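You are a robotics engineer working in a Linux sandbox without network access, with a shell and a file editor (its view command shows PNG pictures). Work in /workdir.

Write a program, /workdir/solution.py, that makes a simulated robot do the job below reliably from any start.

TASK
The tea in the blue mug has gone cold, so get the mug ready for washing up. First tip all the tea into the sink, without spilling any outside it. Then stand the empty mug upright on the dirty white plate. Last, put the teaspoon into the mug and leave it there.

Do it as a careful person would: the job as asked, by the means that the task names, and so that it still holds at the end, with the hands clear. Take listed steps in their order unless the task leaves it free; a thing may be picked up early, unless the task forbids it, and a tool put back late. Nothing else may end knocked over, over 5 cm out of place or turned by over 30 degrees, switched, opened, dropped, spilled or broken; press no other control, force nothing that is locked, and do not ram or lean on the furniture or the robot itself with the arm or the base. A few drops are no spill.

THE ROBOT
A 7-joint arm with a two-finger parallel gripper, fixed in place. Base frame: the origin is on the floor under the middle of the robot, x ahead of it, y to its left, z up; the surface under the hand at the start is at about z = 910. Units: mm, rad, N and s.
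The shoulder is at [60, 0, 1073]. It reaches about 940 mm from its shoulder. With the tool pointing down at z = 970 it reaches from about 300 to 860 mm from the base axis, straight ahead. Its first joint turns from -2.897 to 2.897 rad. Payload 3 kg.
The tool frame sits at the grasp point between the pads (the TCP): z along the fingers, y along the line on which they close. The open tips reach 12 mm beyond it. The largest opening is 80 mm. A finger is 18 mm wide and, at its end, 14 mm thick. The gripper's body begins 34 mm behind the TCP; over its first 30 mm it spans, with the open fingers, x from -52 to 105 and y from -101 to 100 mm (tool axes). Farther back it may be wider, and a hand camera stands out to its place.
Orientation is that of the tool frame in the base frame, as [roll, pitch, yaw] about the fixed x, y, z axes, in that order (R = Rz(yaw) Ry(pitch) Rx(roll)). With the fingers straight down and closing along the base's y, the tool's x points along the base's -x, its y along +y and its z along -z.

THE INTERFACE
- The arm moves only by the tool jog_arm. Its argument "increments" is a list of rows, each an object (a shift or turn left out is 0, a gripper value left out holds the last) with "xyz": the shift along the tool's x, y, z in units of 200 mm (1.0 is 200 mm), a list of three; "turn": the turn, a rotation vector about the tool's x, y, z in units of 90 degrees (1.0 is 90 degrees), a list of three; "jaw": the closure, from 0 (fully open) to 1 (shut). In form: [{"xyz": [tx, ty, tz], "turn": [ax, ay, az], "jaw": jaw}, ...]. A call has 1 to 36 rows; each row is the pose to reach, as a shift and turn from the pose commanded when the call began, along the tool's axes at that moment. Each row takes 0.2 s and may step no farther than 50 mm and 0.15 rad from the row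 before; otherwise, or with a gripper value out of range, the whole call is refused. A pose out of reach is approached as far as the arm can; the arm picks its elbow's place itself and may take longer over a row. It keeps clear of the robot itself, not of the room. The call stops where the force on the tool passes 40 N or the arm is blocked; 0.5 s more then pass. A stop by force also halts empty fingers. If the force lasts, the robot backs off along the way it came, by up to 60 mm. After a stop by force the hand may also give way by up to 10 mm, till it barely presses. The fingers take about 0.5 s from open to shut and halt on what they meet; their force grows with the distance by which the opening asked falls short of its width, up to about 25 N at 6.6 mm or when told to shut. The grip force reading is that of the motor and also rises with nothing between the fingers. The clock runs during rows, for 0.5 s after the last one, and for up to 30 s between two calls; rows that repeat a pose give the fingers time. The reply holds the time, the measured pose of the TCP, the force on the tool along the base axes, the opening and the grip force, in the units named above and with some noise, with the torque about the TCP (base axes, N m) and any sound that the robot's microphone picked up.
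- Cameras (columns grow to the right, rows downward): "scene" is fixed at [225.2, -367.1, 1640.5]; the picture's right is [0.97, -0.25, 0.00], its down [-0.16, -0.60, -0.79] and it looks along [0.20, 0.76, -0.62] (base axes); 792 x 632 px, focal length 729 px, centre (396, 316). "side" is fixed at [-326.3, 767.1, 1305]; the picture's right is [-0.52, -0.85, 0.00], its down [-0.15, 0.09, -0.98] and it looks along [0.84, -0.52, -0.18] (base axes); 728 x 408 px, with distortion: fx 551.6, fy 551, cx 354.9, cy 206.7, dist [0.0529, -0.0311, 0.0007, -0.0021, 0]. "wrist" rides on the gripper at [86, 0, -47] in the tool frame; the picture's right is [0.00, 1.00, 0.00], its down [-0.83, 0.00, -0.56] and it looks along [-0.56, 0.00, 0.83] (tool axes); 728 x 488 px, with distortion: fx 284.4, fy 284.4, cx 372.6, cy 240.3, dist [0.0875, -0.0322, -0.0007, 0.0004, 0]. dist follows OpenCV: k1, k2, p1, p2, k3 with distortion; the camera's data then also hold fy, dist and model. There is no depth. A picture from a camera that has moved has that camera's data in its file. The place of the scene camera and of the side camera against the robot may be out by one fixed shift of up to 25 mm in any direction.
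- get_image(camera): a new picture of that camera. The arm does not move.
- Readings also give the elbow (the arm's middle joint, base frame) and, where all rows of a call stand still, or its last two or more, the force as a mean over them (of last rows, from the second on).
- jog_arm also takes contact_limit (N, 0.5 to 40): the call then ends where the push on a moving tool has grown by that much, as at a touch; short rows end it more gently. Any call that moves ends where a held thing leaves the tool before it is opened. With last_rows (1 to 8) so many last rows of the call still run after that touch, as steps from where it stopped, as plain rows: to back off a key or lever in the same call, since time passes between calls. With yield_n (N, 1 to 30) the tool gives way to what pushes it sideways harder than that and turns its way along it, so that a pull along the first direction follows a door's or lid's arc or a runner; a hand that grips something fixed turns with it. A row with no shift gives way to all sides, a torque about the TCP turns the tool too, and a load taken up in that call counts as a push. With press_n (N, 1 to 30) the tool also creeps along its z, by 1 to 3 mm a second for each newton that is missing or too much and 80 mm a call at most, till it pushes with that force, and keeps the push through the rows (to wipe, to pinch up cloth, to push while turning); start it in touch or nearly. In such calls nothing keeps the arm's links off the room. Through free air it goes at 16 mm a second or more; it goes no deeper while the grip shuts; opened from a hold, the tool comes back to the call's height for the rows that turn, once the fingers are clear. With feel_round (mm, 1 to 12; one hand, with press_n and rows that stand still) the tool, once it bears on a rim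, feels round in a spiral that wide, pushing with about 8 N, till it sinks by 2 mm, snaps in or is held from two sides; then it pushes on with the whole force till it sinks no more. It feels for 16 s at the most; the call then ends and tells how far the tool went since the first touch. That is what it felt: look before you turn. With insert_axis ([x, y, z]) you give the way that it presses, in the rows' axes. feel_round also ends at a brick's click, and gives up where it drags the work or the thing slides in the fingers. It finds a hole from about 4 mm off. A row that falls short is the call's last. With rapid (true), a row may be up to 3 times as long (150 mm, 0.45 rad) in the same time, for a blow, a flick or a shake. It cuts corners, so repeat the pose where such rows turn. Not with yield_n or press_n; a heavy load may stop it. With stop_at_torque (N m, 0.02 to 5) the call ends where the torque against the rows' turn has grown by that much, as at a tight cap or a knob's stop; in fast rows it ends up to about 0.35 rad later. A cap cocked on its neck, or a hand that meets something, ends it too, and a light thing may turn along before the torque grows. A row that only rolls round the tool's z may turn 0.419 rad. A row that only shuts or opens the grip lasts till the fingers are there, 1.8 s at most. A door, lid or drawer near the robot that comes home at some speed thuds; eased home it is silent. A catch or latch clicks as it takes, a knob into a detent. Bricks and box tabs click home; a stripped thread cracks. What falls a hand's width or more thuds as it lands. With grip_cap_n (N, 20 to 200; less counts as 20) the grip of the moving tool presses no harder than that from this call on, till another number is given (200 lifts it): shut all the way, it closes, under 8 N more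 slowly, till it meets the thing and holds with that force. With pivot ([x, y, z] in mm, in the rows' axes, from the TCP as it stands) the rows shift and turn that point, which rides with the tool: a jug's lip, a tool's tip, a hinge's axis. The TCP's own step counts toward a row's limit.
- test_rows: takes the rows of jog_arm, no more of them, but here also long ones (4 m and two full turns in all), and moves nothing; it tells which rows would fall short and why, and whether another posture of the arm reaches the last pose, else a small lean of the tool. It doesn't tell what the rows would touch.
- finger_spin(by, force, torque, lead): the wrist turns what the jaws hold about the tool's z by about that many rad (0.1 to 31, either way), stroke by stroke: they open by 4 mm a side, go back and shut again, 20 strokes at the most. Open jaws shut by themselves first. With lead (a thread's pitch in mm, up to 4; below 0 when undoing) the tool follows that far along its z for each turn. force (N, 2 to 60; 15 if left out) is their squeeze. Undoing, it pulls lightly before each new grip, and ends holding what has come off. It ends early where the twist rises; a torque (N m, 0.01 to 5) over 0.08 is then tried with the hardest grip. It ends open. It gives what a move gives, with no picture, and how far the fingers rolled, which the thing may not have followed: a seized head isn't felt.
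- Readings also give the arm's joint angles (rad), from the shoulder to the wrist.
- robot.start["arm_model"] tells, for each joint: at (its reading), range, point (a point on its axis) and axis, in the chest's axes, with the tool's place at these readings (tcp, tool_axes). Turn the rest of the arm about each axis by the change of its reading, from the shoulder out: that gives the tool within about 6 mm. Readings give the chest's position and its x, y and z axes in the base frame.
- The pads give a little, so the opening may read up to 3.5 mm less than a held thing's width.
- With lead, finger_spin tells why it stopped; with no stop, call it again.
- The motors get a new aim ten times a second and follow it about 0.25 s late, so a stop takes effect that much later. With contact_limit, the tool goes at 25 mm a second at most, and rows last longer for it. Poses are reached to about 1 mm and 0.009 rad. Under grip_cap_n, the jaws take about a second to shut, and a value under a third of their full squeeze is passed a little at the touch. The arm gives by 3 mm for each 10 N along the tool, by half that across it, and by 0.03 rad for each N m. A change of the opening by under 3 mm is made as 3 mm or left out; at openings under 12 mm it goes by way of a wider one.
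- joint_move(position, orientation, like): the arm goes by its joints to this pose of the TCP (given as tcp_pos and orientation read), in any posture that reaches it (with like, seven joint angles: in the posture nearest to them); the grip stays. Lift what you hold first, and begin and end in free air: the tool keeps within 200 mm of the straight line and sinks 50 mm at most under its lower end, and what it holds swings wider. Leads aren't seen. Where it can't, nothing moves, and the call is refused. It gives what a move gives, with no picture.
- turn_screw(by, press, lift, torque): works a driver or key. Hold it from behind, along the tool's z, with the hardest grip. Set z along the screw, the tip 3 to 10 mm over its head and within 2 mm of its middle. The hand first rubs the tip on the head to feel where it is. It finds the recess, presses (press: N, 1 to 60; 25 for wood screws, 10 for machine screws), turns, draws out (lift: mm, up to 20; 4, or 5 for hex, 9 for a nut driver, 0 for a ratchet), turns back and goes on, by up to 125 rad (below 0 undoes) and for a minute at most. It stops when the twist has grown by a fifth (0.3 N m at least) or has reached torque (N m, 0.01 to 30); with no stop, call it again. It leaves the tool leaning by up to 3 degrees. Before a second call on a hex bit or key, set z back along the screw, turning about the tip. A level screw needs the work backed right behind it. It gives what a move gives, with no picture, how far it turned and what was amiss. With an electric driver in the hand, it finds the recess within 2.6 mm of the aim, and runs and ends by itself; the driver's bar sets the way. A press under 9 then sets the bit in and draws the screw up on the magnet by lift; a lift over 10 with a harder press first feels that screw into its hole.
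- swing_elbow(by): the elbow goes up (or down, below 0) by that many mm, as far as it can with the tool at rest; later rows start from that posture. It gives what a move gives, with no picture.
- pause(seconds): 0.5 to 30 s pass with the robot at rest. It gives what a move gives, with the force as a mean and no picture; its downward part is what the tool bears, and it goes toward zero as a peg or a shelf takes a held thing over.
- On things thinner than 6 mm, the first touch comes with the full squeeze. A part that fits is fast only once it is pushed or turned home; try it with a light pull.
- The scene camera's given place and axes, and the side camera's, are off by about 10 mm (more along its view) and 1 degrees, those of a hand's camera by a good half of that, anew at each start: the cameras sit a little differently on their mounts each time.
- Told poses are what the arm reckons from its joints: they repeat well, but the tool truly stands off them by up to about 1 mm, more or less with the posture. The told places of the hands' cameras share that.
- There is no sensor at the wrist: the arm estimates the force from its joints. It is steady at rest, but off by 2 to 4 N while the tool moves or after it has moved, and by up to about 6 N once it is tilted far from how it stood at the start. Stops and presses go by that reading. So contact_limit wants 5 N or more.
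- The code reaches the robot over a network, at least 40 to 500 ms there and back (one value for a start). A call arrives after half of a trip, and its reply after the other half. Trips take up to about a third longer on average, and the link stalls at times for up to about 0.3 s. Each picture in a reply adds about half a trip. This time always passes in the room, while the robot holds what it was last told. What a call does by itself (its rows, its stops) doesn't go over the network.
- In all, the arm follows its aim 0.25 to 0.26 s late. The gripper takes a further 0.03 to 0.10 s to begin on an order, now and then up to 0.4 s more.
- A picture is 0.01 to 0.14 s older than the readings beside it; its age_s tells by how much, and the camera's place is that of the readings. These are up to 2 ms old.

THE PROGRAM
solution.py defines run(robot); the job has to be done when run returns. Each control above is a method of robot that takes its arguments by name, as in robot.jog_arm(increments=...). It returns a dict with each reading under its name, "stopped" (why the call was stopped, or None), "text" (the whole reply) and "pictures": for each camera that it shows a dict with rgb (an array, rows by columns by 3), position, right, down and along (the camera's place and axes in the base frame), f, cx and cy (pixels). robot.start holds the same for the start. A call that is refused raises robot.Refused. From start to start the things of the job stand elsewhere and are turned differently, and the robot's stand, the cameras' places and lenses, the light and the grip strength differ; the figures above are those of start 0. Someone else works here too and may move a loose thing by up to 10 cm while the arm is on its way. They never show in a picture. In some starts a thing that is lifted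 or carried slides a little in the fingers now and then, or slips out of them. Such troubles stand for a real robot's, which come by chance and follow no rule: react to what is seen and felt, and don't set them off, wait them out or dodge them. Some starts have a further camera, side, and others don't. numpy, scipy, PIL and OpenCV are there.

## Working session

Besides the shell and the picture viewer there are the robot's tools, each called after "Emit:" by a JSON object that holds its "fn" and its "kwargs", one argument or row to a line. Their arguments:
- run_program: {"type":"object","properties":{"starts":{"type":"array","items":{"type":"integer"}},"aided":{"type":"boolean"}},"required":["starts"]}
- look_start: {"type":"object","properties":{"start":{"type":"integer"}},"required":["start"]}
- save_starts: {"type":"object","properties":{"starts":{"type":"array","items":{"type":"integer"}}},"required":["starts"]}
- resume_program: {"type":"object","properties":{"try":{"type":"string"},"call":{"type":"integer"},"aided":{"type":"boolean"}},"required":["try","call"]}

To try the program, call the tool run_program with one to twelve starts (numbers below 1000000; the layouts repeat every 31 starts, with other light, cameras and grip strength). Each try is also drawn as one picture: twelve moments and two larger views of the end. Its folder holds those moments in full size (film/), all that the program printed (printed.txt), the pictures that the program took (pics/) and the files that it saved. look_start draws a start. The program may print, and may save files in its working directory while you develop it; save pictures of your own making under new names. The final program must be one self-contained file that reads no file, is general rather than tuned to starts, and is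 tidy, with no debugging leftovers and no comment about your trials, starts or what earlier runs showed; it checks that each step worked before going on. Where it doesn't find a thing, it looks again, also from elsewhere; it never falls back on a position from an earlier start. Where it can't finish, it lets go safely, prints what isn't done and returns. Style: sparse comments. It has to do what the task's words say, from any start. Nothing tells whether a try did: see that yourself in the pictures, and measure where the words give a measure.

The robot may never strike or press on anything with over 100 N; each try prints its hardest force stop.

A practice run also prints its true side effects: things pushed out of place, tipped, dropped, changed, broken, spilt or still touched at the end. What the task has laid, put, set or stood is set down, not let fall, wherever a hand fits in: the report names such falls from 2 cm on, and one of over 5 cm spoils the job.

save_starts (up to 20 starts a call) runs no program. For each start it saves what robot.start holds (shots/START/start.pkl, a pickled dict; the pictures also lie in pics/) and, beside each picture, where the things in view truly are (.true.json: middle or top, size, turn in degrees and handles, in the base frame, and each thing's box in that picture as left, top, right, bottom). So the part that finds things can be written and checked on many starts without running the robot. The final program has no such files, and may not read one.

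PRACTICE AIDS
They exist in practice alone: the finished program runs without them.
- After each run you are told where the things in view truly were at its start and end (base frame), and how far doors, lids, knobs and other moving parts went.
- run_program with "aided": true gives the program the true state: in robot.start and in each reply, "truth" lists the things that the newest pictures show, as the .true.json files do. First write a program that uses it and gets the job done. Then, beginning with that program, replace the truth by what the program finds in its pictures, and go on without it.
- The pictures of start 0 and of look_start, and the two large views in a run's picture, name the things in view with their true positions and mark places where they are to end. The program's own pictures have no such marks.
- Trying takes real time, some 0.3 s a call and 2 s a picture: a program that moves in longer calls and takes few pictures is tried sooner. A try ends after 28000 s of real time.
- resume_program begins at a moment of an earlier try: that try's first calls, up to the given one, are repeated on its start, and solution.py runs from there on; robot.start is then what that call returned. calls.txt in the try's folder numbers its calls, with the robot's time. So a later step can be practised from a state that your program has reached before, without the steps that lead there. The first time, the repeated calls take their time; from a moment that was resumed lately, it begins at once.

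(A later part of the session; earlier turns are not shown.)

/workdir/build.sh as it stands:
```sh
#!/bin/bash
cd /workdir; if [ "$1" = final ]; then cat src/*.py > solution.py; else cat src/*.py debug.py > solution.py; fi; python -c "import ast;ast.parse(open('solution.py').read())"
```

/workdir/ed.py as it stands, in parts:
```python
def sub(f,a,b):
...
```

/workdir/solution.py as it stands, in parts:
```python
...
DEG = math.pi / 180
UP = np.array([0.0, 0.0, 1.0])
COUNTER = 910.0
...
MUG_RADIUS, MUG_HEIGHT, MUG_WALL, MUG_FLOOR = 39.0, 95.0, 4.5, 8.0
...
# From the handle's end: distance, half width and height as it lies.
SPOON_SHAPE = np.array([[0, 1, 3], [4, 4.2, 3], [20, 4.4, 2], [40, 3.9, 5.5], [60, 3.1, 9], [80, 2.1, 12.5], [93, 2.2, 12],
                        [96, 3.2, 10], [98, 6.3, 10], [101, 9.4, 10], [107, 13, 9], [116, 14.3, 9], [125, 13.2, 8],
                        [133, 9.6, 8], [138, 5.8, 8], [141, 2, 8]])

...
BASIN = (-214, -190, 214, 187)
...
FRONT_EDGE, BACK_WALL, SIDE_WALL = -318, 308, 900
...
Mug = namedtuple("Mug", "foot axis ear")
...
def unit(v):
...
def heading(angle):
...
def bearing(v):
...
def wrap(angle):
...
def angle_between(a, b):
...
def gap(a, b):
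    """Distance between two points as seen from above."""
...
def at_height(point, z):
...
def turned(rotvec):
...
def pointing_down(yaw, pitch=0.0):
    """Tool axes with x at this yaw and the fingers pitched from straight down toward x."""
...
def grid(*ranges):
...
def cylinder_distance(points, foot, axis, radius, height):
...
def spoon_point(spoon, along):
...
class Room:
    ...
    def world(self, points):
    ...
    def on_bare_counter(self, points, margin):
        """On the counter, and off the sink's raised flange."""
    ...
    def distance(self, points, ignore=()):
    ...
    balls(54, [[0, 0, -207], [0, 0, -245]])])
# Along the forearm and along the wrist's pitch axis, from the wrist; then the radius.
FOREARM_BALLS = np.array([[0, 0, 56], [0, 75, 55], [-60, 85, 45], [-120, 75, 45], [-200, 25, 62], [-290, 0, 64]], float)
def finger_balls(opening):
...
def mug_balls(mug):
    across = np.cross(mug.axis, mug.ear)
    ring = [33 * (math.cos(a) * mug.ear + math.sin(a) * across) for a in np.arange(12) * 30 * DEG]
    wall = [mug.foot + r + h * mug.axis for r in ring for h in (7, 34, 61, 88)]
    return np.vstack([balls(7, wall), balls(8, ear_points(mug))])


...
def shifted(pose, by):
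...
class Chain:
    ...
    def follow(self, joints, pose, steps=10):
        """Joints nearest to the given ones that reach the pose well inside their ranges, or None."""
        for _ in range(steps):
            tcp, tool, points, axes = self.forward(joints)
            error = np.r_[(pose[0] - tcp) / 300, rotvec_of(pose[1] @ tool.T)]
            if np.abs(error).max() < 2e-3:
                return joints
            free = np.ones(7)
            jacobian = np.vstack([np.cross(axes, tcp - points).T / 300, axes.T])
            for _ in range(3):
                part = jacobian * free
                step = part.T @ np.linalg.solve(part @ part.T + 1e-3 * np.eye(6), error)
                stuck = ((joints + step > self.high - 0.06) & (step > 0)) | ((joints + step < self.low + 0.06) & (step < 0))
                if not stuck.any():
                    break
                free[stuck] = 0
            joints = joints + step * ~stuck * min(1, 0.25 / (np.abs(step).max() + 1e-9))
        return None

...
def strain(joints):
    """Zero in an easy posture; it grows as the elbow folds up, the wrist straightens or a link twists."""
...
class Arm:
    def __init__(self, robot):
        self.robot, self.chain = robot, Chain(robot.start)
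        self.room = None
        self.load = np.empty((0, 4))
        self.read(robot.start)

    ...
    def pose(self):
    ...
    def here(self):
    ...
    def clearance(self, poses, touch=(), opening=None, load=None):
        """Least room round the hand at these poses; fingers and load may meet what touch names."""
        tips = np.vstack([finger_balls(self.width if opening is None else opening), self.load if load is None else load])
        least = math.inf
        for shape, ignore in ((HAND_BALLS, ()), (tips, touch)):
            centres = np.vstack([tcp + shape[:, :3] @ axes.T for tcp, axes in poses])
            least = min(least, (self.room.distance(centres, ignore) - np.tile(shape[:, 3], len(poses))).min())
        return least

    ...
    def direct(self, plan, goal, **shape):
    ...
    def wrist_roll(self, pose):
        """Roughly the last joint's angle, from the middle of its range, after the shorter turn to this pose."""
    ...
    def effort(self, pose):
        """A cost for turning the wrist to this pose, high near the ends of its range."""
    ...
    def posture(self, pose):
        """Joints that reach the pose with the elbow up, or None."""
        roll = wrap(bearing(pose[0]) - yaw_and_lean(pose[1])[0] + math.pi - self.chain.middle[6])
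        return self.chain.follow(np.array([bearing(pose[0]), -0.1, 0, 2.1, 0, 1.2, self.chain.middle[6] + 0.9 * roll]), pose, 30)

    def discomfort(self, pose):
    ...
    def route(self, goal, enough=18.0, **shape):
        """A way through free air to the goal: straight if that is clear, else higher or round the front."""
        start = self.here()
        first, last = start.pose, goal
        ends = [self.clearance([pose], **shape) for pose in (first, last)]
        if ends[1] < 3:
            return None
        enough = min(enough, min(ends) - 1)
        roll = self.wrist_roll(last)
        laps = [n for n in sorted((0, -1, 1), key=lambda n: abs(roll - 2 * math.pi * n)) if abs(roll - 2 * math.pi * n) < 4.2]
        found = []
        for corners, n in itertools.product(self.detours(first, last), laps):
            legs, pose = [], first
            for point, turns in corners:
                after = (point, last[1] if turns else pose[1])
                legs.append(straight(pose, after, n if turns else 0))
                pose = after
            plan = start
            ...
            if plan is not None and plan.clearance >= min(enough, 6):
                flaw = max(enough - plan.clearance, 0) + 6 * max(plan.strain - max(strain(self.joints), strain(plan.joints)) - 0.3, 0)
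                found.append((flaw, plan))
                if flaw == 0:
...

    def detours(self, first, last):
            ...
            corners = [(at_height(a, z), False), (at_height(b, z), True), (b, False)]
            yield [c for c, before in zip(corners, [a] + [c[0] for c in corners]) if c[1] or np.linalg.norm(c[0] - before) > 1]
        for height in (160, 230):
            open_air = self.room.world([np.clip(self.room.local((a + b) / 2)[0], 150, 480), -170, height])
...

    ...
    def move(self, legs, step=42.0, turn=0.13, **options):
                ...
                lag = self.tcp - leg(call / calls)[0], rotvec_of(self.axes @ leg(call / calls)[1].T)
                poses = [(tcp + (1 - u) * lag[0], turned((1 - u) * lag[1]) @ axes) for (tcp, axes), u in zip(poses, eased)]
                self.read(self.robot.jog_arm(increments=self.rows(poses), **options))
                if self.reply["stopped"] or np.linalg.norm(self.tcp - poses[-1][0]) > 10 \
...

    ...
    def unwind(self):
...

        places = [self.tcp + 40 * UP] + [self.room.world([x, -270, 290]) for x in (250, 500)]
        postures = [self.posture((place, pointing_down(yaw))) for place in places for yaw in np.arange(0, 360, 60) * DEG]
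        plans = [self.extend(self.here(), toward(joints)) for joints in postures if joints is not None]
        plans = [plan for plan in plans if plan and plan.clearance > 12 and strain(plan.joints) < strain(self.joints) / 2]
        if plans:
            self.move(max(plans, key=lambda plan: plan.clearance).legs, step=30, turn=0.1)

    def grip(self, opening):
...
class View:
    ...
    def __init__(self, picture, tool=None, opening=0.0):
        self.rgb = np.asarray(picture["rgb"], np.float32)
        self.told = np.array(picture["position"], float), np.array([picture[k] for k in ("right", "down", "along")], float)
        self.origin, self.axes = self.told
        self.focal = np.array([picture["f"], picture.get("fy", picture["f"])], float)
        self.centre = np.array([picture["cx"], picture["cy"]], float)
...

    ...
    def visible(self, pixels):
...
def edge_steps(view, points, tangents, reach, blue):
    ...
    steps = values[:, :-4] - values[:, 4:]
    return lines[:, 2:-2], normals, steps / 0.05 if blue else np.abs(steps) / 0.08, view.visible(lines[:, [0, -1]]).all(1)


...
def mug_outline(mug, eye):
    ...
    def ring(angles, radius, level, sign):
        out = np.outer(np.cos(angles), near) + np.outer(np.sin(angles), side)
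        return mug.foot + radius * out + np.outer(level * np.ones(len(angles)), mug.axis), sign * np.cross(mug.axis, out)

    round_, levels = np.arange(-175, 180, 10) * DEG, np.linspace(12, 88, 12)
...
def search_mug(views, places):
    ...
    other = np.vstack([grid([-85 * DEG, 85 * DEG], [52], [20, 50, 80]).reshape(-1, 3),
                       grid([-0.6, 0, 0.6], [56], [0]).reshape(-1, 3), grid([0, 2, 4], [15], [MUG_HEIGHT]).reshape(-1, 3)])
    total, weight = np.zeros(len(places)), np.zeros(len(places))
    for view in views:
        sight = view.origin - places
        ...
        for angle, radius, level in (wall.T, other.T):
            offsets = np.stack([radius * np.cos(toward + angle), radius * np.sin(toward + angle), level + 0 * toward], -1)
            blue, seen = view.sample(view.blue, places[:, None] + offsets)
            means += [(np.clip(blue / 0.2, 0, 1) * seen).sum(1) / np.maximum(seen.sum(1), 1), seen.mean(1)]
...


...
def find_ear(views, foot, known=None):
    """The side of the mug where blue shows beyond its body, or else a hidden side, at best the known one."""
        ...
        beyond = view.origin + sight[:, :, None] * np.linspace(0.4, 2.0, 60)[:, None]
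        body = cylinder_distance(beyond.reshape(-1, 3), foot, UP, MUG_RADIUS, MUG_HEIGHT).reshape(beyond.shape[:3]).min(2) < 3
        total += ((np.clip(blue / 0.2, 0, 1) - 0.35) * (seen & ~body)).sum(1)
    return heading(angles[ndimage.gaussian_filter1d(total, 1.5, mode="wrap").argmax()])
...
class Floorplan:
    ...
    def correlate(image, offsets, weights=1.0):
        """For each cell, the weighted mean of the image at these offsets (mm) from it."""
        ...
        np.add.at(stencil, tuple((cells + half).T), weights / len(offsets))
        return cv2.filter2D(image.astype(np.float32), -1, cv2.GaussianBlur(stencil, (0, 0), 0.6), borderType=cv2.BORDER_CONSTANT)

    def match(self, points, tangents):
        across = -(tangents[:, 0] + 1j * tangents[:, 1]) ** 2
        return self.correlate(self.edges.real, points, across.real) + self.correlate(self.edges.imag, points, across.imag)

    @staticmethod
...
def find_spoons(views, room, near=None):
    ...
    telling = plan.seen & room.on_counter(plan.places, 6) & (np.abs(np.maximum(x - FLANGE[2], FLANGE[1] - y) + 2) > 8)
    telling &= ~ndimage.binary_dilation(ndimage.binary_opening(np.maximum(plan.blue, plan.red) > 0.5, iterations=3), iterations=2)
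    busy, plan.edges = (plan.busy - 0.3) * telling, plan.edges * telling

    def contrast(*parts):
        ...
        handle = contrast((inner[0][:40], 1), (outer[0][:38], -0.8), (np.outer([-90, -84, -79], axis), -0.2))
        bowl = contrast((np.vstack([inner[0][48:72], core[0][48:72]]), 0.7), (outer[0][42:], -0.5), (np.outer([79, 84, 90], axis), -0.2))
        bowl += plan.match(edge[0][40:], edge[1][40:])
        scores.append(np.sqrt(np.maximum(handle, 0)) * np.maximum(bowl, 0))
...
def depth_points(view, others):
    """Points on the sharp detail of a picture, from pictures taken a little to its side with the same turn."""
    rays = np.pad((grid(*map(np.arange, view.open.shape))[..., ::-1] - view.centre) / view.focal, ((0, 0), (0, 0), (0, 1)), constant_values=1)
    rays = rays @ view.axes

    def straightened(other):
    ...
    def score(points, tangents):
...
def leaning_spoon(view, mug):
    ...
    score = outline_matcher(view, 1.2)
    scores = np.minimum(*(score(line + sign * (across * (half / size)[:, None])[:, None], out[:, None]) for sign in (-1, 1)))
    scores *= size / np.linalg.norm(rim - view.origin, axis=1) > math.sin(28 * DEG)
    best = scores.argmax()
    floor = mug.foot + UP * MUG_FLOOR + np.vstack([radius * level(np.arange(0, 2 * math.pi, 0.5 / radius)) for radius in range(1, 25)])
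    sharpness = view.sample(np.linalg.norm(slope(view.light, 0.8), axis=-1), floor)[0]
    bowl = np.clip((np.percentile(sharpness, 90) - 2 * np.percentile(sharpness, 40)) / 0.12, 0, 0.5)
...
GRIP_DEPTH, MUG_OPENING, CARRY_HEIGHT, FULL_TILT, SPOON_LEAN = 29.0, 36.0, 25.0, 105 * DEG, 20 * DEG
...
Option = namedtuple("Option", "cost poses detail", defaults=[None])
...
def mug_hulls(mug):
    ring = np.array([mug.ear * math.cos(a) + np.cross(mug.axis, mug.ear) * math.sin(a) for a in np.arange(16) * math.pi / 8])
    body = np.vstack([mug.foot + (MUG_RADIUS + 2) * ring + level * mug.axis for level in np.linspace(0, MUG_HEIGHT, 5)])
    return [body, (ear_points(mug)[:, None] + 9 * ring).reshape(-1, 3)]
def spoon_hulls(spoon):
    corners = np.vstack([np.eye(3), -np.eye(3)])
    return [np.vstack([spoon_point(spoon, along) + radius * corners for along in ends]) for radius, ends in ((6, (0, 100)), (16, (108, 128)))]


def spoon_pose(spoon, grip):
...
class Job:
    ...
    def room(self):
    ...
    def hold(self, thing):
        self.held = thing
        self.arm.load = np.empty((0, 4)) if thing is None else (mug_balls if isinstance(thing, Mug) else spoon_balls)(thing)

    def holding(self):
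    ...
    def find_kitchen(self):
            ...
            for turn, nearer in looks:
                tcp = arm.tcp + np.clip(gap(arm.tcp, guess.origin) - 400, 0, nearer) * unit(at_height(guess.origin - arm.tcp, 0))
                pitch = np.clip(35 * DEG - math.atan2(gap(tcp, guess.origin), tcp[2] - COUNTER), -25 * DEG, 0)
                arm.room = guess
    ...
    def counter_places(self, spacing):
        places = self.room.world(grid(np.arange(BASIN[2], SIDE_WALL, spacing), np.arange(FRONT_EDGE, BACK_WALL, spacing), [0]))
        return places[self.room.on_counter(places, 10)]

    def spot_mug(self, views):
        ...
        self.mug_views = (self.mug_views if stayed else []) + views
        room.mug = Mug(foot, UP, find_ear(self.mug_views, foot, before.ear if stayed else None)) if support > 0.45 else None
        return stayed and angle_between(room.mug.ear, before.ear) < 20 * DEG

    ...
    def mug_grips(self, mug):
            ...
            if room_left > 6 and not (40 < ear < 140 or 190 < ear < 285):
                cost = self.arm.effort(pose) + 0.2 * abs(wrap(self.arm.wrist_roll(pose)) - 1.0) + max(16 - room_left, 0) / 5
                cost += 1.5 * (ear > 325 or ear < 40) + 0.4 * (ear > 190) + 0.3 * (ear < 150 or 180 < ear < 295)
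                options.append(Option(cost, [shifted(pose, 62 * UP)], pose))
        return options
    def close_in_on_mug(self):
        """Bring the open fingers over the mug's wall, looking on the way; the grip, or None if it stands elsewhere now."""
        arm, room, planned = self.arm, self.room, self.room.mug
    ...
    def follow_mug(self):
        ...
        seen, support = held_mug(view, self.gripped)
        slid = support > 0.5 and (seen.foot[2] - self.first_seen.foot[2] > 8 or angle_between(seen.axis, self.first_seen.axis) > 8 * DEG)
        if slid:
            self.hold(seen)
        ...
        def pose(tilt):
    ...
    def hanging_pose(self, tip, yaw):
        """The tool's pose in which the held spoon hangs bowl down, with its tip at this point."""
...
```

```bash
cd /workdir && sed -n 421,810p src/i_job.py
```

```text
            self.follow_mug()
            self.emptied = in_room(self.held, arm.pose).axis[2] < -0.1
            self.pours += self.emptied
        finally:
            tilt = angle_between(arm.axes[:, 2], -UP)
            arm.move([lambda u: pose((1 - u) * tilt)])
        self.check_mug()
        if not self.emptied:
            raise Failure("the mug wasn't tipped far enough")

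    def standing_pose(self, foot, yaw):
        """The tool's pose in which the held mug stands upright on this spot."""
        axes = pointing_down(yaw)
        axes = turned(swing(axes @ self.held.axis, UP)) @ axes
        return foot - axes @ self.held.foot, axes

    def plate_settings(self):
        room, options = self.room, []
        toward_spoon = unit(at_height(spoon_point(room.spoon, 40) - room.plate, 0)) if room.spoon else np.zeros(3)
        for yaw in np.arange(0, 360, 10) * DEG:
            pose = self.standing_pose(room.plate + UP * PLATE_FLOOR, yaw)
            ear = pose[1] @ self.held.ear
            room_left = self.arm.clearance([pose, shifted(pose, 40 * UP)], ("plate", "counter"), MUG_OPENING)
            if room_left > 5:
                cost = self.arm.effort(pose) + max(20 - room_left, 0) / 5
                cost += 1.5 * max(ear @ toward_spoon, 0) + 1.5 * max(-ear @ unit(at_height(room.plate, 0)), 0)
                options.append(Option(cost, [shifted(pose, 28 * UP)]))
        return options

    def spot_plate_under_mug(self, view):
        """Look for the plate past the held mug, also from higher up and further aside."""
        arm, start, views = self.arm, self.arm.pose, self.unblocked([view])
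        for x, y in ((50, -70), (-60, -70), (70, 20)):
            if self.spot_plate(views):
                return True
            aside = shifted(start, start[1] @ [x, y, -25])
            plan = self.room.on_counter(in_room(self.held, aside).foot, MUG_RADIUS) and arm.route(aside)
            if plan:
                views += self.unblocked([self.carry_mug(plan)])
        return self.spot_plate(views)

    def stand_mug(self):
        arm, room, doubted = self.arm, self.room, False
        for _ in range(5):
            plate = room.plate
            option, plan = self.choose(self.plate_settings(), "the plate")
            if not self.spot_plate_under_mug(self.carry_mug(plan)):
                self.rest_mug(plate, ASIDE)
                room.plate = None
                raise Failure("the plate is not where it was")
            if gap(room.plate, plate) > 8 or gap(arm.tcp, option.poses[0][0]) > 8:
                continue
            self.drive([straight(arm.pose, shifted(option.poses[0], room.plate - plate - 10 * UP))], step=10)
            lowered = self.touch_down(28)
            if lowered and (abs(lowered - 18) < 5 or doubted):
                return self.release_mug()
            doubted = True
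            self.drive([straight(arm.pose, option.poses[0])], step=10)
            self.check_mug()
        raise Failure("the mug doesn't come to stand on the plate")

    def release_mug(self):
        mug = in_room(self.held, self.arm.pose)
        self.room.mug = Mug(mug.foot, UP, unit(at_height(mug.ear, 0)))
        self.arm.grip(MUG_OPENING)
        self.hold(None)
        self.withdraw(62 * UP)
        self.spot_mug([self.look()])
        self.room.mug = self.room.mug or mug

    def free_places(self, radius, near, apart=0.0):
        """Bare spots of the counter, first those that lie this far from near."""
        room, places = self.room, self.counter_places(20)
        places = places[room.on_bare_counter(places, radius) & (room.distance(places + 8 * UP, ("counter",)) > radius + 8)]
        return places[np.argsort([abs(gap(place, near) - apart) for place in places])]

    def rest_mug(self, near, apart=0.0):
        """Stand the held mug on a bare spot where it can be gripped anew."""
        arm, options = self.arm, []
        self.withdraw(UP * max(COUNTER + CARRY_HEIGHT - in_room(self.held, arm.pose).foot[2], 12))
        yaw = yaw_and_lean(arm.axes)[0]
        for place, turn in itertools.product(self.free_places(MUG_RADIUS + 6, near, apart), (0, 0.6, -0.6)):
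            pose = self.standing_pose(place, yaw + turn)
            if arm.clearance([pose, (at_height(pose[0], COUNTER + MUG_HEIGHT - GRIP_DEPTH), pose[1])], ("counter",)) > 12:
                cost = abs(gap(place, near) - apart) / 50 + abs(turn) + arm.discomfort(pose)
                options.append(Option(cost, [shifted(pose, UP * CARRY_HEIGHT)]))
            if len(options) == 150:
                break
        self.drive(self.choose(options, "a bare spot")[1].legs, step=24, turn=0.1)
        if self.touch_down(CARRY_HEIGHT + 20) is None or not self.holding():
            raise Failure("the mug doesn't come to stand on the counter")
        self.release_mug()

    # ---- the spoon

    def find_spoon(self):
        """Look closely where the spoon was, then wherever an overview suggests."""
        room, best = self.room, Sighting(None, 0)

        def guesses():
            yield room.spoon
            yield from (one.spoon for one in self.sight_spoon(self.overview(), 0.18))

        for guess in filter(None, guesses()):
            with contextlib.suppress(NoWay):
                seen = self.look_at_spoon(guess)
                twice = seen.spoon and best.spoon and gap(seen.spoon.end, best.spoon.end) < 15
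                best = max(best, seen, key=lambda one: one.score)
                if best.score > (0.3 if twice else 0.38):
                    break
        room.spoon = best.spoon if best.score > 0.28 else None
        if room.spoon is None:
            self.plate_crowded |= self.along is not None and not self.plate_cleared
            raise Failure("the spoon is not found")

    def look_at_spoon(self, guess):
        """Look down on the guess, and once more if the spoon seems to lie off to a side."""
        for _ in range(2):
            middle = at_height(spoon_point(guess, 70), COUNTER)
            seen = self.sight_spoon([self.look_down_on(middle, (240, 205, 170))], 0.15, middle)[0]
            if seen.spoon is None or gap(spoon_point(seen.spoon, 70), middle) < 40:
                return seen
            guess = seen.spoon
        return Sighting(None, 0)

    def under_spoon(self):
        """What the fingertips may touch as they go down to the spoon."""
        return ("counter", "spoon") + ("plate",) * self.room.over_plate(self.room.spoon)

    def spoon_grips(self, spoon):
        """Grips on the handle, with the hand leaning back and the bowl before the camera."""
        arm, options = self.arm, []
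        for grip in map(SpoonGrip._make, itertools.product((42, 34, 50), (40, 50, 25, 12), (32, 22))):
            pose = spoon_pose(spoon, grip)
            room_left = arm.clearance([pose, shifted(pose, 32 * UP)], self.under_spoon(), grip.opening)
            if room_left > 6 and self.room.on_bare_counter(pose[0], grip.opening / 2 + 14):
                cost = abs(grip.along - 42) / 16 + abs(grip.pitch - 40) / 25 + 0.8 * (grip.opening < 30) + max(14 - room_left, 0) / 3
                options.append(Option(cost + arm.effort(pose), [shifted(pose, 32 * UP), pose], grip))
        return options

    def drags(self, spoon):
        """Shifts that bring the spoon into the open, each with its cost, the best first."""
        room, line, under, found = self.room, spoon_line(spoon), self.under_spoon(), []
        for way, length in itertools.product(np.arange(0, 360, 20) * DEG, (60, 90, 120)):
            by = length * heading(way)
            swept = np.vstack([line + share * by for share in (0.25, 0.5, 0.75)])
            bumps = any(room.distance(swept, ignore).min() < min(room.distance(line, ignore).min(), 12) - 2
                        for ignore in (under, under + ("plate",)))
            climbs = room.over_plate(spoon) and gap(spoon_point(spoon, 114) + by, room.plate) > PLATE_RADIUS - 35
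            if not bumps and not climbs and room.on_counter(line + by, 45).all():
                grips = [spoon_pose(Spoon(spoon.end + by, spoon.axis), SpoonGrip(42, pitch, 32)) for pitch in (40, 20)]
                free = min(max(self.arm.clearance([pose], under, 32) for pose in grips), 14,
                           room.distance(line + by, under).min() - 15, 14 * room.on_bare_counter(grips[0][0], 36))
                found.append((length / 60 - free / 4, by))
        return sorted(found, key=lambda pair: pair[0])

    def draw_out_spoon(self):
        """Press the shut fingertips on the spoon, best in its bowl, and draw it to where it can be gripped."""
        arm, room, options = self.arm, self.room, []
        arm.grip(0)
        drags = self.drags(room.spoon)[:3]
        for along, pitch, yaw in itertools.product((114, 70), (0, 20, 35, 50), np.arange(0, 360, 20) * DEG):
            axes = pointing_down(yaw, pitch * DEG)
            pose = spoon_point(room.spoon, along) + 10 * UP - axes @ [-9 * bool(pitch), 0, 12], axes
            room_left = arm.clearance([pose, shifted(pose, 35 * UP)], self.under_spoon())
            for cost, by in drags if room_left > 0 else []:
                cost += arm.effort(pose) + max(14 - room_left, 0) / 3 + 1.5 * (along < 100) + pitch / 50
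                options.append(Option(cost, [shifted(pose, 35 * UP), pose, shifted(pose, by)], by))
        option, plan = self.choose(options, "the spoon", touch=self.under_spoon())
        self.drive(plan.legs)
        self.missed.append(room.spoon.end)
        depth = 42 + room.spoon.end[2] - COUNTER
        if (self.touch_down(depth + 1) or depth) < depth:
            arm.shift(option.detail, step=6, press_n=6)
            room.spoon = room.spoon._replace(end=room.spoon.end + option.detail)

    def close_in_on_spoon(self):
        """Bring the open fingers over the spoon, looking on the way; the grip, or None if it lies elsewhere now."""
        arm, room, planned = self.arm, self.room, self.room.spoon
        arm.grip(22)
        try:
            grip = self.choose(self.spoon_grips(planned), "the spoon", touch=self.under_spoon())[0].detail
        except NoWay:
            if self.on_plate and room.over_plate(planned):
                self.plate_crowded = True
                raise
            return self.draw_out_spoon()
        arm.grip(grip.opening)
        if room.over_plate(planned):
            self.go(shifted(spoon_pose(planned, grip), 32 * UP))
            return grip
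        for rise in (90, 32):
            plan = arm.route(shifted(spoon_pose(room.spoon, grip), rise * UP))
            if plan:
                self.drive(plan.legs)
                seen = self.sight_spoon([self.look()], 0.26, spoon_point(planned, 70))[0].spoon
                if seen is None:
                    self.missed.append(planned.end)
                    return None
                room.spoon = seen
                if gap(seen.end, planned.end) > 14 or angle_between(seen.axis, planned.axis) > 8 * DEG:
                    return None
        return plan and grip

    def take_spoon(self):
        arm, room = self.arm, self.room
        for _ in range(4):
            self.find_spoon()
            grip = self.close_in_on_spoon()
            if grip:
                break
            self.withdraw(60 * UP)
        else:
            raise Failure("the spoon can't be gripped where it lies")
        self.drive([straight(arm.pose, shifted(spoon_pose(room.spoon, grip), 18 * UP))], step=10)
        lowered = self.touch_down(26)
        if not room.over_plate(room.spoon) and (lowered is None or lowered < 11):
            raise Failure("the fingers didn't reach the counter beside the spoon")
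        arm.shift(UP)
        arm.grip(0)
        if not 0.6 < arm.width < 10:
            self.missed.append(room.spoon.end)
            raise Failure("the fingers didn't close on the spoon's handle")
        axis = unit(at_height(arm.axes[:, 0], 0))
        level = room.spoon.end[2] + np.interp(grip.along, SPOON_SHAPE[:, 0], SPOON_SHAPE[:, 2])
        self.gripped = in_tool(Spoon(at_height(arm.tcp - grip.along * axis, level), axis), arm.pose)
        self.along = grip.along
        self.hold(self.gripped)
        room.spoon, self.missed = None, []
        self.withdraw(40 * UP)
        self.follow_spoon(self.look())
        self.hang_spoon()

    def hanging_pose(self, tip, yaw):
        """The tool's pose in which the held spoon hangs bowl down, with its tip at this point."""
        axes = pointing_down(yaw, bearing(self.held.axis[::2]) + SPOON_LEAN - math.pi / 2)
        return tip - axes @ spoon_point(self.held, SPOON_LENGTH), axes

    def hang_spoon(self):
        """Turn the bowl down where there is room for it, before the spoon is carried anywhere."""
        arm = self.arm
        for height, turn, ahead in itertools.product((30, 75, 120), (0, 0.7, -0.7, 1.3), (35, -5)):
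            yaw = yaw_and_lean(arm.axes)[0] + turn
            plan = arm.direct(arm.here(), self.hanging_pose(at_height(arm.tcp + ahead * heading(yaw), COUNTER + height), yaw))
            if plan and plan.clearance > 10 and plan.strain < strain(arm.joints) + 0.5:
                return self.drive(plan.legs)

    def follow_spoon(self, view):
        """Note how the spoon sits in the fingers now; True if its tip is about where it was."""
        self.check_hold()
        seen, score = held_spoon(view, self.gripped, self.along)
        if score < 0.2 or np.linalg.norm(spoon_point(seen, SPOON_LENGTH) - spoon_point(self.held, SPOON_LENGTH)) < 8:
            return True
        self.hold(seen)
        return False

    def insertions(self):
        """Poses with the spoon's tip over the mug's opening and at its floor."""
        arm, mug, options = self.arm, self.room.mug, []
        for yaw in np.arange(0, 360, 15) * DEG:
            top = self.hanging_pose(mug.foot + UP * (MUG_HEIGHT + 25), yaw)
            low = self.hanging_pose(mug.foot + 12 * heading(yaw) + UP * (MUG_FLOOR + 4), yaw)
            room_left = arm.clearance([top, low], ("mug", "plate", "counter"))
            if room_left > 4:
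                cost = arm.effort(top) + arm.discomfort(low) + max(14 - room_left, 0) / 5
                options.append(Option(cost + 0.4 * abs(wrap(yaw - bearing(-mug.foot))), [top, low]))
        return options

    def put_in_spoon(self):
        arm, room, mug = self.arm, self.room, self.room.mug
        for _ in range(5):
            option, plan = self.choose(self.insertions(), "the mug's opening", touch=("mug", "plate", "counter"))
            self.drive(plan.legs, step=36)
            view = self.look()
            if self.follow_spoon(view):
                break
        else:
            raise Failure("the spoon doesn't keep still in the fingers")
        match = rim_match(view.without(spoon_hulls(in_room(self.held, arm.pose))), mug)
        if match is not None and match < 0.12 and not self.mug_doubted:
            self.mug_doubted = True
            raise Failure("the mug doesn't show where it was left")
        top, low = option.poses
        arm.move([straight(arm.pose, low)], step=8, contact_limit=7)
        self.check_hold()
        if arm.tcp[2] > low[0][2] + 30:
            self.withdraw(top[0] - arm.tcp)
            raise Failure("the spoon didn't go down into the mug")
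        spoon = in_room(self.held, arm.pose)
        arm.grip(22)
        self.hold(None)
        self.withdraw(-60 * arm.axes[:, 2])
        room.spoon = Spoon(mug.foot + 55 * unit(at_height(-spoon.axis, 0)) + 135 * UP, spoon.axis)

    def lay_spoon(self):
        """Lay the held spoon on a bare spot."""
        arm, room, options = self.arm, self.room, []
        grip = SpoonGrip(self.along, np.clip(bearing(self.held.axis[::2]) / DEG, 0, 35), 24)
        for place, yaw in itertools.product(self.free_places(15, arm.tcp)[:200:3], np.arange(0, 360, 30) * DEG):
            spoon = Spoon(place - 70 * heading(yaw), heading(yaw))
            line, pose = spoon_line(spoon), spoon_pose(spoon, grip)
            free = room.distance(line, ("counter",)).min()
            if free > 15 and room.on_counter(line, 50).all() and arm.clearance([pose], ("counter",), 24, np.empty((0, 4))) > 8:
                cost = gap(place, arm.tcp) / 100 + arm.effort(pose) + max(40 - free, 0) / 10
                options.append(Option(cost, [shifted(pose, 45 * UP)], spoon))
        option, plan = self.choose(options, "a bare spot")
        self.drive(plan.legs, step=30)
        if self.touch_down(55) is None:
            raise Failure("the spoon doesn't come to lie on the counter")
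        arm.shift(UP)
        arm.grip(24)
        self.hold(None)
        room.spoon = option.detail
        self.withdraw(60 * UP)

    # ---- after a setback

    def clear_plate(self):
        """Where the spoon may have fallen beside the mug, set the mug aside and lay the spoon on the counter."""
        room, self.on_plate = self.room, False
        if gap(room.mug.foot, room.plate) < PLATE_RADIUS:
            self.take_mug()
            self.rest_mug(room.plate, ASIDE)
            room.spoon, self.missed = room.spoon or Spoon(room.plate - 70 * heading(0), heading(0)), []
        with contextlib.suppress(Failure):
            self.find_spoon()
        if room.spoon and room.over_plate(room.spoon):
            self.take_spoon()
            self.lay_spoon()
        self.plate_crowded, self.plate_cleared = False, True

    def free_hand(self):
        """Set down what is held, or note where it fell, and lift the empty hand."""
        arm, room = self.arm, self.room
        if room is None:
            return
        if self.holding() and isinstance(self.held, Mug):
            return self.rest_mug(in_room(self.held, arm.pose).foot)
        if self.holding():
            self.ease_arm()
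            return self.lay_spoon()
        lost = self.held and in_room(self.held, arm.pose)
        self.hold(None)
        if arm.width > 0.6 and arm.reply["gripper_force"] > 10:
            arm.grip(min(arm.width + 28, 80))
        self.rise_to(135)
        if isinstance(lost, Mug) and room.on_counter(lost.foot):
            room.mug = Mug(at_height(lost.foot, COUNTER), UP, unit(at_height(lost.ear, 0)))
        if isinstance(lost, Spoon):
            axis = unit(at_height(lost.axis, 0))
            room.spoon = Spoon(at_height(spoon_point(lost, SPOON_LENGTH), COUNTER) - SPOON_LENGTH * axis, axis)
        self.ease_arm()

    def ease_arm(self):
        """Back out of a tight spot, and out of a strained posture."""
        arm = self.arm
        room_left = arm.clearance([arm.pose])
        if room_left < 15:
            ways = [100 * self.room.axes @ unit(way) for way in grid([-1, 0, 1], [-1, 0], [0, 0.3, 1]).reshape(-1, 3)]
            plans = [arm.direct(arm.here(), shifted(arm.pose, by)) for by in ways if by.any()]
            plans = [plan for plan in plans if plan and plan.clearance > room_left - 4]
            if plans:
                self.drive(max(plans, key=lambda plan: plan.clearance + arm.clearance([plan.pose]) / 10).legs, step=18)
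        if strain(arm.joints) > 0.6:
            self.rise_to(260)
            arm.unwind()


def run(robot):
    job = Job(robot)
    for _ in range(TRIES):
        try:
            job.free_hand()
            job.work()
            return
        except (Failure, robot.Refused) as trouble:
            print(f"Setback: {trouble}")
            job.snags += not isinstance(trouble, Slip)
    try:
        job.free_hand()
    except (Failure, robot.Refused) as trouble:
        print(f"The hand could not be freed: {trouble}")
    print("Not done: " + "; ".join(job.undone()))
```

```bash
cd /workdir && cp -r src src_pre_tidy && cat ed.py && cat > /tmp/tidy.py <<'EOF'
import sys; sys.path.insert(0,'/workdir')
from ed import *
sub(H, '''SPOON_SHAPE = np.array([[0, 1, 3], [4, 4.2, 3], [20, 4.4, 2], [40, 3.9, 5.5], [60, 3.1, 9], [80, 2.1, 12.5], [93, 2.2, 12],
                        [96, 3.2, 10], [98, 6.3, 10], [101, 9.4, 10], [107, 13, 9], [116, 14.3, 9], [125, 13.2, 8],
                        [133, 9.6, 8], [138, 5.8, 8], [141, 2, 8]])''',
'''SPOON_SHAPE = np.array([[0, 1, 3], [4, 4.2, 3], [20, 4.4, 2], [40, 3.9, 5.5], [60, 3.1, 9], [80, 2.1, 12.5],
                        [93, 2.2, 12], [96, 3.2, 10], [98, 6.3, 10], [101, 9.4, 10], [107, 13, 9], [116, 14.3, 9],
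                        [125, 13.2, 8], [133, 9.6, 8], [138, 5.8, 8], [141, 2, 8]])''')
sub(A, '''                stuck = ((joints + step > self.high - 0.06) & (step > 0)) | ((joints + step < self.low + 0.06) & (step < 0))
''', '''                stuck = np.where(step > 0, joints + step > self.high - 0.06, joints + step < self.low + 0.06)
                stuck &= step != 0
''')
sub(A, '''        tips = np.vstack([finger_balls(self.width if opening is None else opening), self.load if load is None else load])
''', '''        fingers = finger_balls(self.width if opening is None else opening)
        tips = np.vstack([fingers, self.load if load is None else load])
''')
sub(A, '''        return self.chain.follow(np.array([bearing(pose[0]), -0.1, 0, 2.1, 0, 1.2, self.chain.middle[6] + 0.9 * roll]), pose, 30)
''', '''        easy = np.array([bearing(pose[0]), -0.1, 0, 2.1, 0, 1.2, self.chain.middle[6] + 0.9 * roll])
        return self.chain.follow(easy, pose, 30)
''')
sub(A, '''        laps = [n for n in sorted((0, -1, 1), key=lambda n: abs(roll - 2 * math.pi * n)) if abs(roll - 2 * math.pi * n) < 4.2]
''', '''        rolls = {n: abs(roll - 2 * math.pi * n) for n in (0, -1, 1)}
        laps = [n for n in sorted(rolls, key=rolls.get) if rolls[n] < 4.2]
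''')
sub(A, '''                flaw = max(enough - plan.clearance, 0) + 6 * max(plan.strain - max(strain(self.joints), strain(plan.joints)) - 0.3, 0)
''', '''                added_strain = plan.strain - max(strain(self.joints), strain(plan.joints))
                flaw = max(enough - plan.clearance, 0) + 6 * max(added_strain - 0.3, 0)
''')
sub(A, '''            yield [c for c, before in zip(corners, [a] + [c[0] for c in corners]) if c[1] or np.linalg.norm(c[0] - before) > 1]
''', '''            starts = [a] + [point for point, _ in corners]
            yield [c for c, before in zip(corners, starts) if c[1] or np.linalg.norm(c[0] - before) > 1]
''')
sub(A, '''                poses = [(tcp + (1 - u) * lag[0], turned((1 - u) * lag[1]) @ axes) for (tcp, axes), u in zip(poses, eased)]
''', '''                poses = [(tcp + left * lag[0], turned(left * lag[1]) @ axes)
                         for (tcp, axes), left in zip(poses, 1 - eased)]
''')
sub(A, '''        postures = [self.posture((place, pointing_down(yaw))) for place in places for yaw in np.arange(0, 360, 60) * DEG]
''', '''        postures = [self.posture((place, pointing_down(yaw * DEG))) for place in places for yaw in range(0, 360, 60)]
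''')
sub(A, '''        plans = [plan for plan in plans if plan and plan.clearance > 12 and strain(plan.joints) < strain(self.joints) / 2]
''', '''        enough = strain(self.joints) / 2
        plans = [plan for plan in plans if plan and plan.clearance > 12 and strain(plan.joints) < enough]
''')
sub(V, '''        self.told = np.array(picture["position"], float), np.array([picture[k] for k in ("right", "down", "along")], float)
        self.origin, self.axes = self.told
''', '''        self.origin = np.array(picture["position"], float)
        self.axes = np.array([picture[k] for k in ("right", "down", "along")], float)
        self.told = self.origin, self.axes
''')
sub(M, '''    return lines[:, 2:-2], normals, steps / 0.05 if blue else np.abs(steps) / 0.08, view.visible(lines[:, [0, -1]]).all(1)
''', '''    steps = steps / 0.05 if blue else np.abs(steps) / 0.08
    return lines[:, 2:-2], normals, steps, view.visible(lines[:, [0, -1]]).all(1)
''')
sub(M, '''        return mug.foot + radius * out + np.outer(level * np.ones(len(angles)), mug.axis), sign * np.cross(mug.axis, out)
''', '''        points = mug.foot + radius * out + np.outer(level * np.ones(len(angles)), mug.axis)
        return points, sign * np.cross(mug.axis, out)
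''')
sub(M, '''                       grid([-0.6, 0, 0.6], [56], [0]).reshape(-1, 3), grid([0, 2, 4], [15], [MUG_HEIGHT]).reshape(-1, 3)])
''', '''                       grid([-0.6, 0, 0.6], [56], [0]).reshape(-1, 3),
                       grid([0, 2, 4], [15], [MUG_HEIGHT]).reshape(-1, 3)])
''')
sub(M, '''            offsets = np.stack([radius * np.cos(toward + angle), radius * np.sin(toward + angle), level + 0 * toward], -1)
''', '''            side = toward + angle
            offsets = np.stack([radius * np.cos(side), radius * np.sin(side), level + 0 * toward], -1)
''')
sub(M, '''        body = cylinder_distance(beyond.reshape(-1, 3), foot, UP, MUG_RADIUS, MUG_HEIGHT).reshape(beyond.shape[:3]).min(2) < 3
''', '''        from_body = cylinder_distance(beyond.reshape(-1, 3), foot, UP, MUG_RADIUS, MUG_HEIGHT)
        body = from_body.reshape(beyond.shape[:3]).min(2) < 3
''')
sub(F, '''        return cv2.filter2D(image.astype(np.float32), -1, cv2.GaussianBlur(stencil, (0, 0), 0.6), borderType=cv2.BORDER_CONSTANT)
''', '''        stencil = cv2.GaussianBlur(stencil, (0, 0), 0.6)
        return cv2.filter2D(image.astype(np.float32), -1, stencil, borderType=cv2.BORDER_CONSTANT)
''')
sub(F, '''        return self.correlate(self.edges.real, points, across.real) + self.correlate(self.edges.imag, points, across.imag)
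''', '''        return sum(self.correlate(part(self.edges), points, part(across)) for part in (np.real, np.imag))
''')
sub(F, '''    telling &= ~ndimage.binary_dilation(ndimage.binary_opening(np.maximum(plan.blue, plan.red) > 0.5, iterations=3), iterations=2)
''', '''    coloured = ndimage.binary_opening(np.maximum(plan.blue, plan.red) > 0.5, iterations=3)
    telling &= ~ndimage.binary_dilation(coloured, iterations=2)
''')
sub(F, '''        bowl = contrast((np.vstack([inner[0][48:72], core[0][48:72]]), 0.7), (outer[0][42:], -0.5), (np.outer([79, 84, 90], axis), -0.2))
''', '''        hollow = np.vstack([inner[0][48:72], core[0][48:72]])
        bowl = contrast((hollow, 0.7), (outer[0][42:], -0.5), (np.outer([79, 84, 90], axis), -0.2))
''')
sub(C, '''    rays = np.pad((grid(*map(np.arange, view.open.shape))[..., ::-1] - view.centre) / view.focal, ((0, 0), (0, 0), (0, 1)), constant_values=1)
    rays = rays @ view.axes
''', '''    offsets = (grid(*map(np.arange, view.open.shape))[..., ::-1] - view.centre) / view.focal
    rays = np.pad(offsets, ((0, 0), (0, 0), (0, 1)), constant_values=1) @ view.axes
''')
sub(D, '''    scores = np.minimum(*(score(line + sign * (across * (half / size)[:, None])[:, None], out[:, None]) for sign in (-1, 1)))
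''', '''    to_edge = (across * (half / size)[:, None])[:, None]
    scores = np.minimum(score(line - to_edge, out[:, None]), score(line + to_edge, out[:, None]))
''')
sub(D, '''    floor = mug.foot + UP * MUG_FLOOR + np.vstack([radius * level(np.arange(0, 2 * math.pi, 0.5 / radius)) for radius in range(1, 25)])
''', '''    rings = [radius * level(np.arange(0, 2 * math.pi, 0.5 / radius)) for radius in range(1, 25)]
    floor = mug.foot + UP * MUG_FLOOR + np.vstack(rings)
''')
sub(J, '''    ring = np.array([mug.ear * math.cos(a) + np.cross(mug.axis, mug.ear) * math.sin(a) for a in np.arange(16) * math.pi / 8])
''', '''    across = np.cross(mug.axis, mug.ear)
    ring = np.array([mug.ear * math.cos(a) + across * math.sin(a) for a in np.arange(16) * math.pi / 8])
''')
sub(J, '''    return [np.vstack([spoon_point(spoon, along) + radius * corners for along in ends]) for radius, ends in ((6, (0, 100)), (16, (108, 128)))]
''', '''    return [np.vstack([spoon_point(spoon, along) + radius * corners for along in ends])
            for radius, ends in ((6, (0, 100)), (16, (108, 128)))]
''')
sub(J, '''        self.arm.load = np.empty((0, 4)) if thing is None else (mug_balls if isinstance(thing, Mug) else spoon_balls)(thing)
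''', '''        shape = mug_balls if isinstance(thing, Mug) else spoon_balls
        self.arm.load = NO_LOAD if thing is None else shape(thing)
''')
sub(A, '''        self.load = np.empty((0, 4))
''', '''        self.load = NO_LOAD
''')
sub(A, '''# Along the forearm and along the wrist's pitch axis''', '''NO_LOAD = np.empty((0, 4))
# Along the forearm and along the wrist's pitch axis''')
sub(J, '''24, np.empty((0, 4))) > 8''', '''24, NO_LOAD) > 8''')
sub(J, '''                tcp = arm.tcp + np.clip(gap(arm.tcp, guess.origin) - 400, 0, nearer) * unit(at_height(guess.origin - arm.tcp, 0))
''', '''                toward = unit(at_height(guess.origin - arm.tcp, 0))
                tcp = arm.tcp + np.clip(gap(arm.tcp, guess.origin) - 400, 0, nearer) * toward
''')
sub(J, '''        places = self.room.world(grid(np.arange(BASIN[2], SIDE_WALL, spacing), np.arange(FRONT_EDGE, BACK_WALL, spacing), [0]))
''', '''        across, back = np.arange(BASIN[2], SIDE_WALL, spacing), np.arange(FRONT_EDGE, BACK_WALL, spacing)
        places = self.room.world(grid(across, back, [0]))
''')
sub(J, '''        room.mug = Mug(foot, UP, find_ear(self.mug_views, foot, before.ear if stayed else None)) if support > 0.45 else None
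''', '''        known = before.ear if stayed else None
        room.mug = Mug(foot, UP, find_ear(self.mug_views, foot, known)) if support > 0.45 else None
''')
sub(J, '''                cost = self.arm.effort(pose) + 0.2 * abs(wrap(self.arm.wrist_roll(pose)) - 1.0) + max(16 - room_left, 0) / 5
''', '''                cost = self.arm.effort(pose) + 0.2 * abs(wrap(self.arm.wrist_roll(pose)) - 1.0)
                cost += max(16 - room_left, 0) / 5
''')
sub(J, '''"""Bring the open fingers over the mug's wall, looking on the way; the grip, or None if it stands elsewhere now."""''',
 '''"""Bring the open fingers over the mug's wall, looking on the way; the grip, or None if it has moved."""''')
sub(J, '''        slid = support > 0.5 and (seen.foot[2] - self.first_seen.foot[2] > 8 or angle_between(seen.axis, self.first_seen.axis) > 8 * DEG)
''', '''        sunk, swivel = seen.foot[2] - self.first_seen.foot[2], angle_between(seen.axis, self.first_seen.axis)
        slid = support > 0.5 and (sunk > 8 or swivel > 8 * DEG)
''')
sub(J, '''        places = places[room.on_bare_counter(places, radius) & (room.distance(places + 8 * UP, ("counter",)) > radius + 8)]
''', '''        clear = room.distance(places + 8 * UP, ("counter",)) > radius + 8
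        places = places[room.on_bare_counter(places, radius) & clear]
''')
sub(J, '''            if arm.clearance([pose, (at_height(pose[0], COUNTER + MUG_HEIGHT - GRIP_DEPTH), pose[1])], ("counter",)) > 12:
''', '''            regrip = at_height(pose[0], COUNTER + MUG_HEIGHT - GRIP_DEPTH), pose[1]
            if arm.clearance([pose, regrip], ("counter",)) > 12:
''')
sub(J, '''                cost = abs(grip.along - 42) / 16 + abs(grip.pitch - 40) / 25 + 0.8 * (grip.opening < 30) + max(14 - room_left, 0) / 3
                options.append(Option(cost + arm.effort(pose), [shifted(pose, 32 * UP), pose], grip))
''', '''                cost = abs(grip.along - 42) / 16 + abs(grip.pitch - 40) / 25 + 0.8 * (grip.opening < 30)
                cost += max(14 - room_left, 0) / 3 + arm.effort(pose)
                options.append(Option(cost, [shifted(pose, 32 * UP), pose], grip))
''')
sub(J, '''            plan = arm.direct(arm.here(), self.hanging_pose(at_height(arm.tcp + ahead * heading(yaw), COUNTER + height), yaw))
''', '''            tip = at_height(arm.tcp + ahead * heading(yaw), COUNTER + height)
            plan = arm.direct(arm.here(), self.hanging_pose(tip, yaw))
''')
EOF
python /tmp/tidy.py && awk 'length>120 {print FILENAME":"FNR": "$0}' src/*.py; ./build.sh; wc -l solution.py; cat debug.py
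```

```text
def sub(f,a,b):
    s=open(f).read(); assert s.count(a)==1,(f,a,s.count(a)); open(f,'w').write(s.replace(a,b))
H,R,A,V,S,M,F,C,D,J=['src/'+n+'.py' for n in 'a_head b_room c_arm d_view e_sink f_mug g_flat g_more_clutter h_held i_job'.split()]
1972 solution.py


import pickle, time, sys
np.set_printoptions(precision=1, suppress=True)
LOG = []
_look = Job.look
def look(self):
    r = self.robot.get_image(camera="wrist")
    f = sys._getframe(1); tag = f.f_code.co_name + '<' + f.f_back.f_code.co_name
    LOG.append(dict(tag=tag, cam='wrist', tool=self.arm.pose, width=self.arm.width, truth=r.get('truth'), clock=self.arm.reply['clock'],
                    mount=self.mount, held=self.held, gripped=self.gripped, along=self.along, joints=self.arm.joints,
                    room=self.room and (self.room.origin, self.room.yaw, self.room.mug and tuple(self.room.mug), self.room.plate, self.room.spoon and tuple(self.room.spoon))))
    for k in ('held', 'gripped'):
        LOG[-1][k] = LOG[-1][k] and tuple(LOG[-1][k])
    pickle.dump(LOG, open('log.pkl', 'wb'))
    if self.surveyed and not hasattr(self, 'saved'):
        self.saved = pickle.dump(self.room.clutter, open('clutter.pkl', 'wb'))
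    return View(r["pictures"]["wrist"], self.arm.pose, self.arm.width).remount(self.mount)
Job.look = look
TRACE = open('trace.txt', 'w')
def say(*a): print(len(LOG), *a, file=TRACE, flush=True)
def trace(name, fmt):
    f = globals()[name]
    def g(*a, **k):
        r = f(*a, **k); say('   ', name, fmt(r, a)); return r
    globals()[name] = g
trace('fit_room', lambda r, a: f'{r[0].origin} {r[1]:.2f}')
trace('fit_mount', lambda r, a: f'{r[0]} {r[1]} {r[2]:.2f}')
trace('standing_mug', lambda r, a: f'{r[0]} {r[1]:.2f}')
trace('find_plate', lambda r, a: f'{r[0]} {r[1]:.2f}')
trace('find_spoons', lambda r, a: ' '.join(f'{s.end + 70 * s.axis} {bearing(s.axis) / DEG:.0f} {c:.2f};' for s, c in r[:2]))
trace('held_mug', lambda r, a: f'{r[0].foot - a[1].foot} {r[0].axis[:2] / DEG} {r[1]:.2f} w{a[0].opening}')
trace('held_spoon', lambda r, a: f'{spoon_point(r[0], 140) - spoon_point(a[1], 140)} {r[1]:.2f} w{a[0].opening}')
trace('rim_match', lambda r, a: f'{r}')
trace('leaning_spoon', lambda r, a: f'{r[1]:.2f}')
def method(name, fmt=None):
    f = getattr(Job, name)
    def g(self, *a, **k):
        t = time.time()
        if not fmt: say(name, 't', self.arm.reply['clock'])
        try:
            r = f(self, *a, **k)
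        except Failure as e:
            say(' FAIL in', name, e, 'tcp', self.room and self.room.local(self.arm.tcp), 'w', self.arm.width); raise
        if fmt: say('  ', name, fmt(self, r, a), '%.0fs' % (time.time() - t))
        return r
    setattr(Job, name, g)
for n in 'survey search take_mug pour stand_mug inspect take_spoon find_spoon put_in_spoon lay_spoon draw_out_spoon rest_mug free_hand overview'.split(): method(n)
method('choose', lambda s, r, a: f'{a[1]} n={len(a[0])} cost {r[0].cost:.1f} legs {len(r[1].legs)} clear {r[1].clearance:.0f} strain {r[1].strain:.1f} ' + (str(r[0].detail) if isinstance(r[0].detail, SpoonGrip) else ''))
method('touch_down', lambda s, r, a: f'{r} z {s.arm.tcp[2]}')
_job_init = Job.__init__
def job_init(self, robot):
    if 'arm_model' in robot.start:
        pickle.dump({k: robot.start[k] for k in ('arm_model', 'chest position')}, open('model.pkl', 'wb'))
    elif 'STATE' in globals():
        pickle.dump(STATE['model'], open('model.pkl', 'wb'))
    _job_init(self, robot)
Job.__init__ = job_init
_move = Arm.move
def move(self, legs, **k):
    ok = _move(self, legs, **k)
    if not ok and ('40 N' in str(self.reply['stopped']) or not ('contact_limit' in k and self.reply['stopped'])):
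        say('   SHORT', k, 'goal', legs[-1](1)[0], 'tcp', self.tcp, self.joints.round(2).tolist(), '|', ' / '.join(l for l in self.reply['text'].split('\n') if ':' not in l[:16] or 'stop' in l or 'short' in l)[:400])
    return ok
Arm.move = move
_unwind = Arm.unwind
def unwind(self):
    before = self.joints.round(2).tolist(); _unwind(self); say('   UNWIND', before, self.joints.round(2).tolist(), self.reply['stopped'], self.reply['clock'])
Arm.unwind = unwind
```

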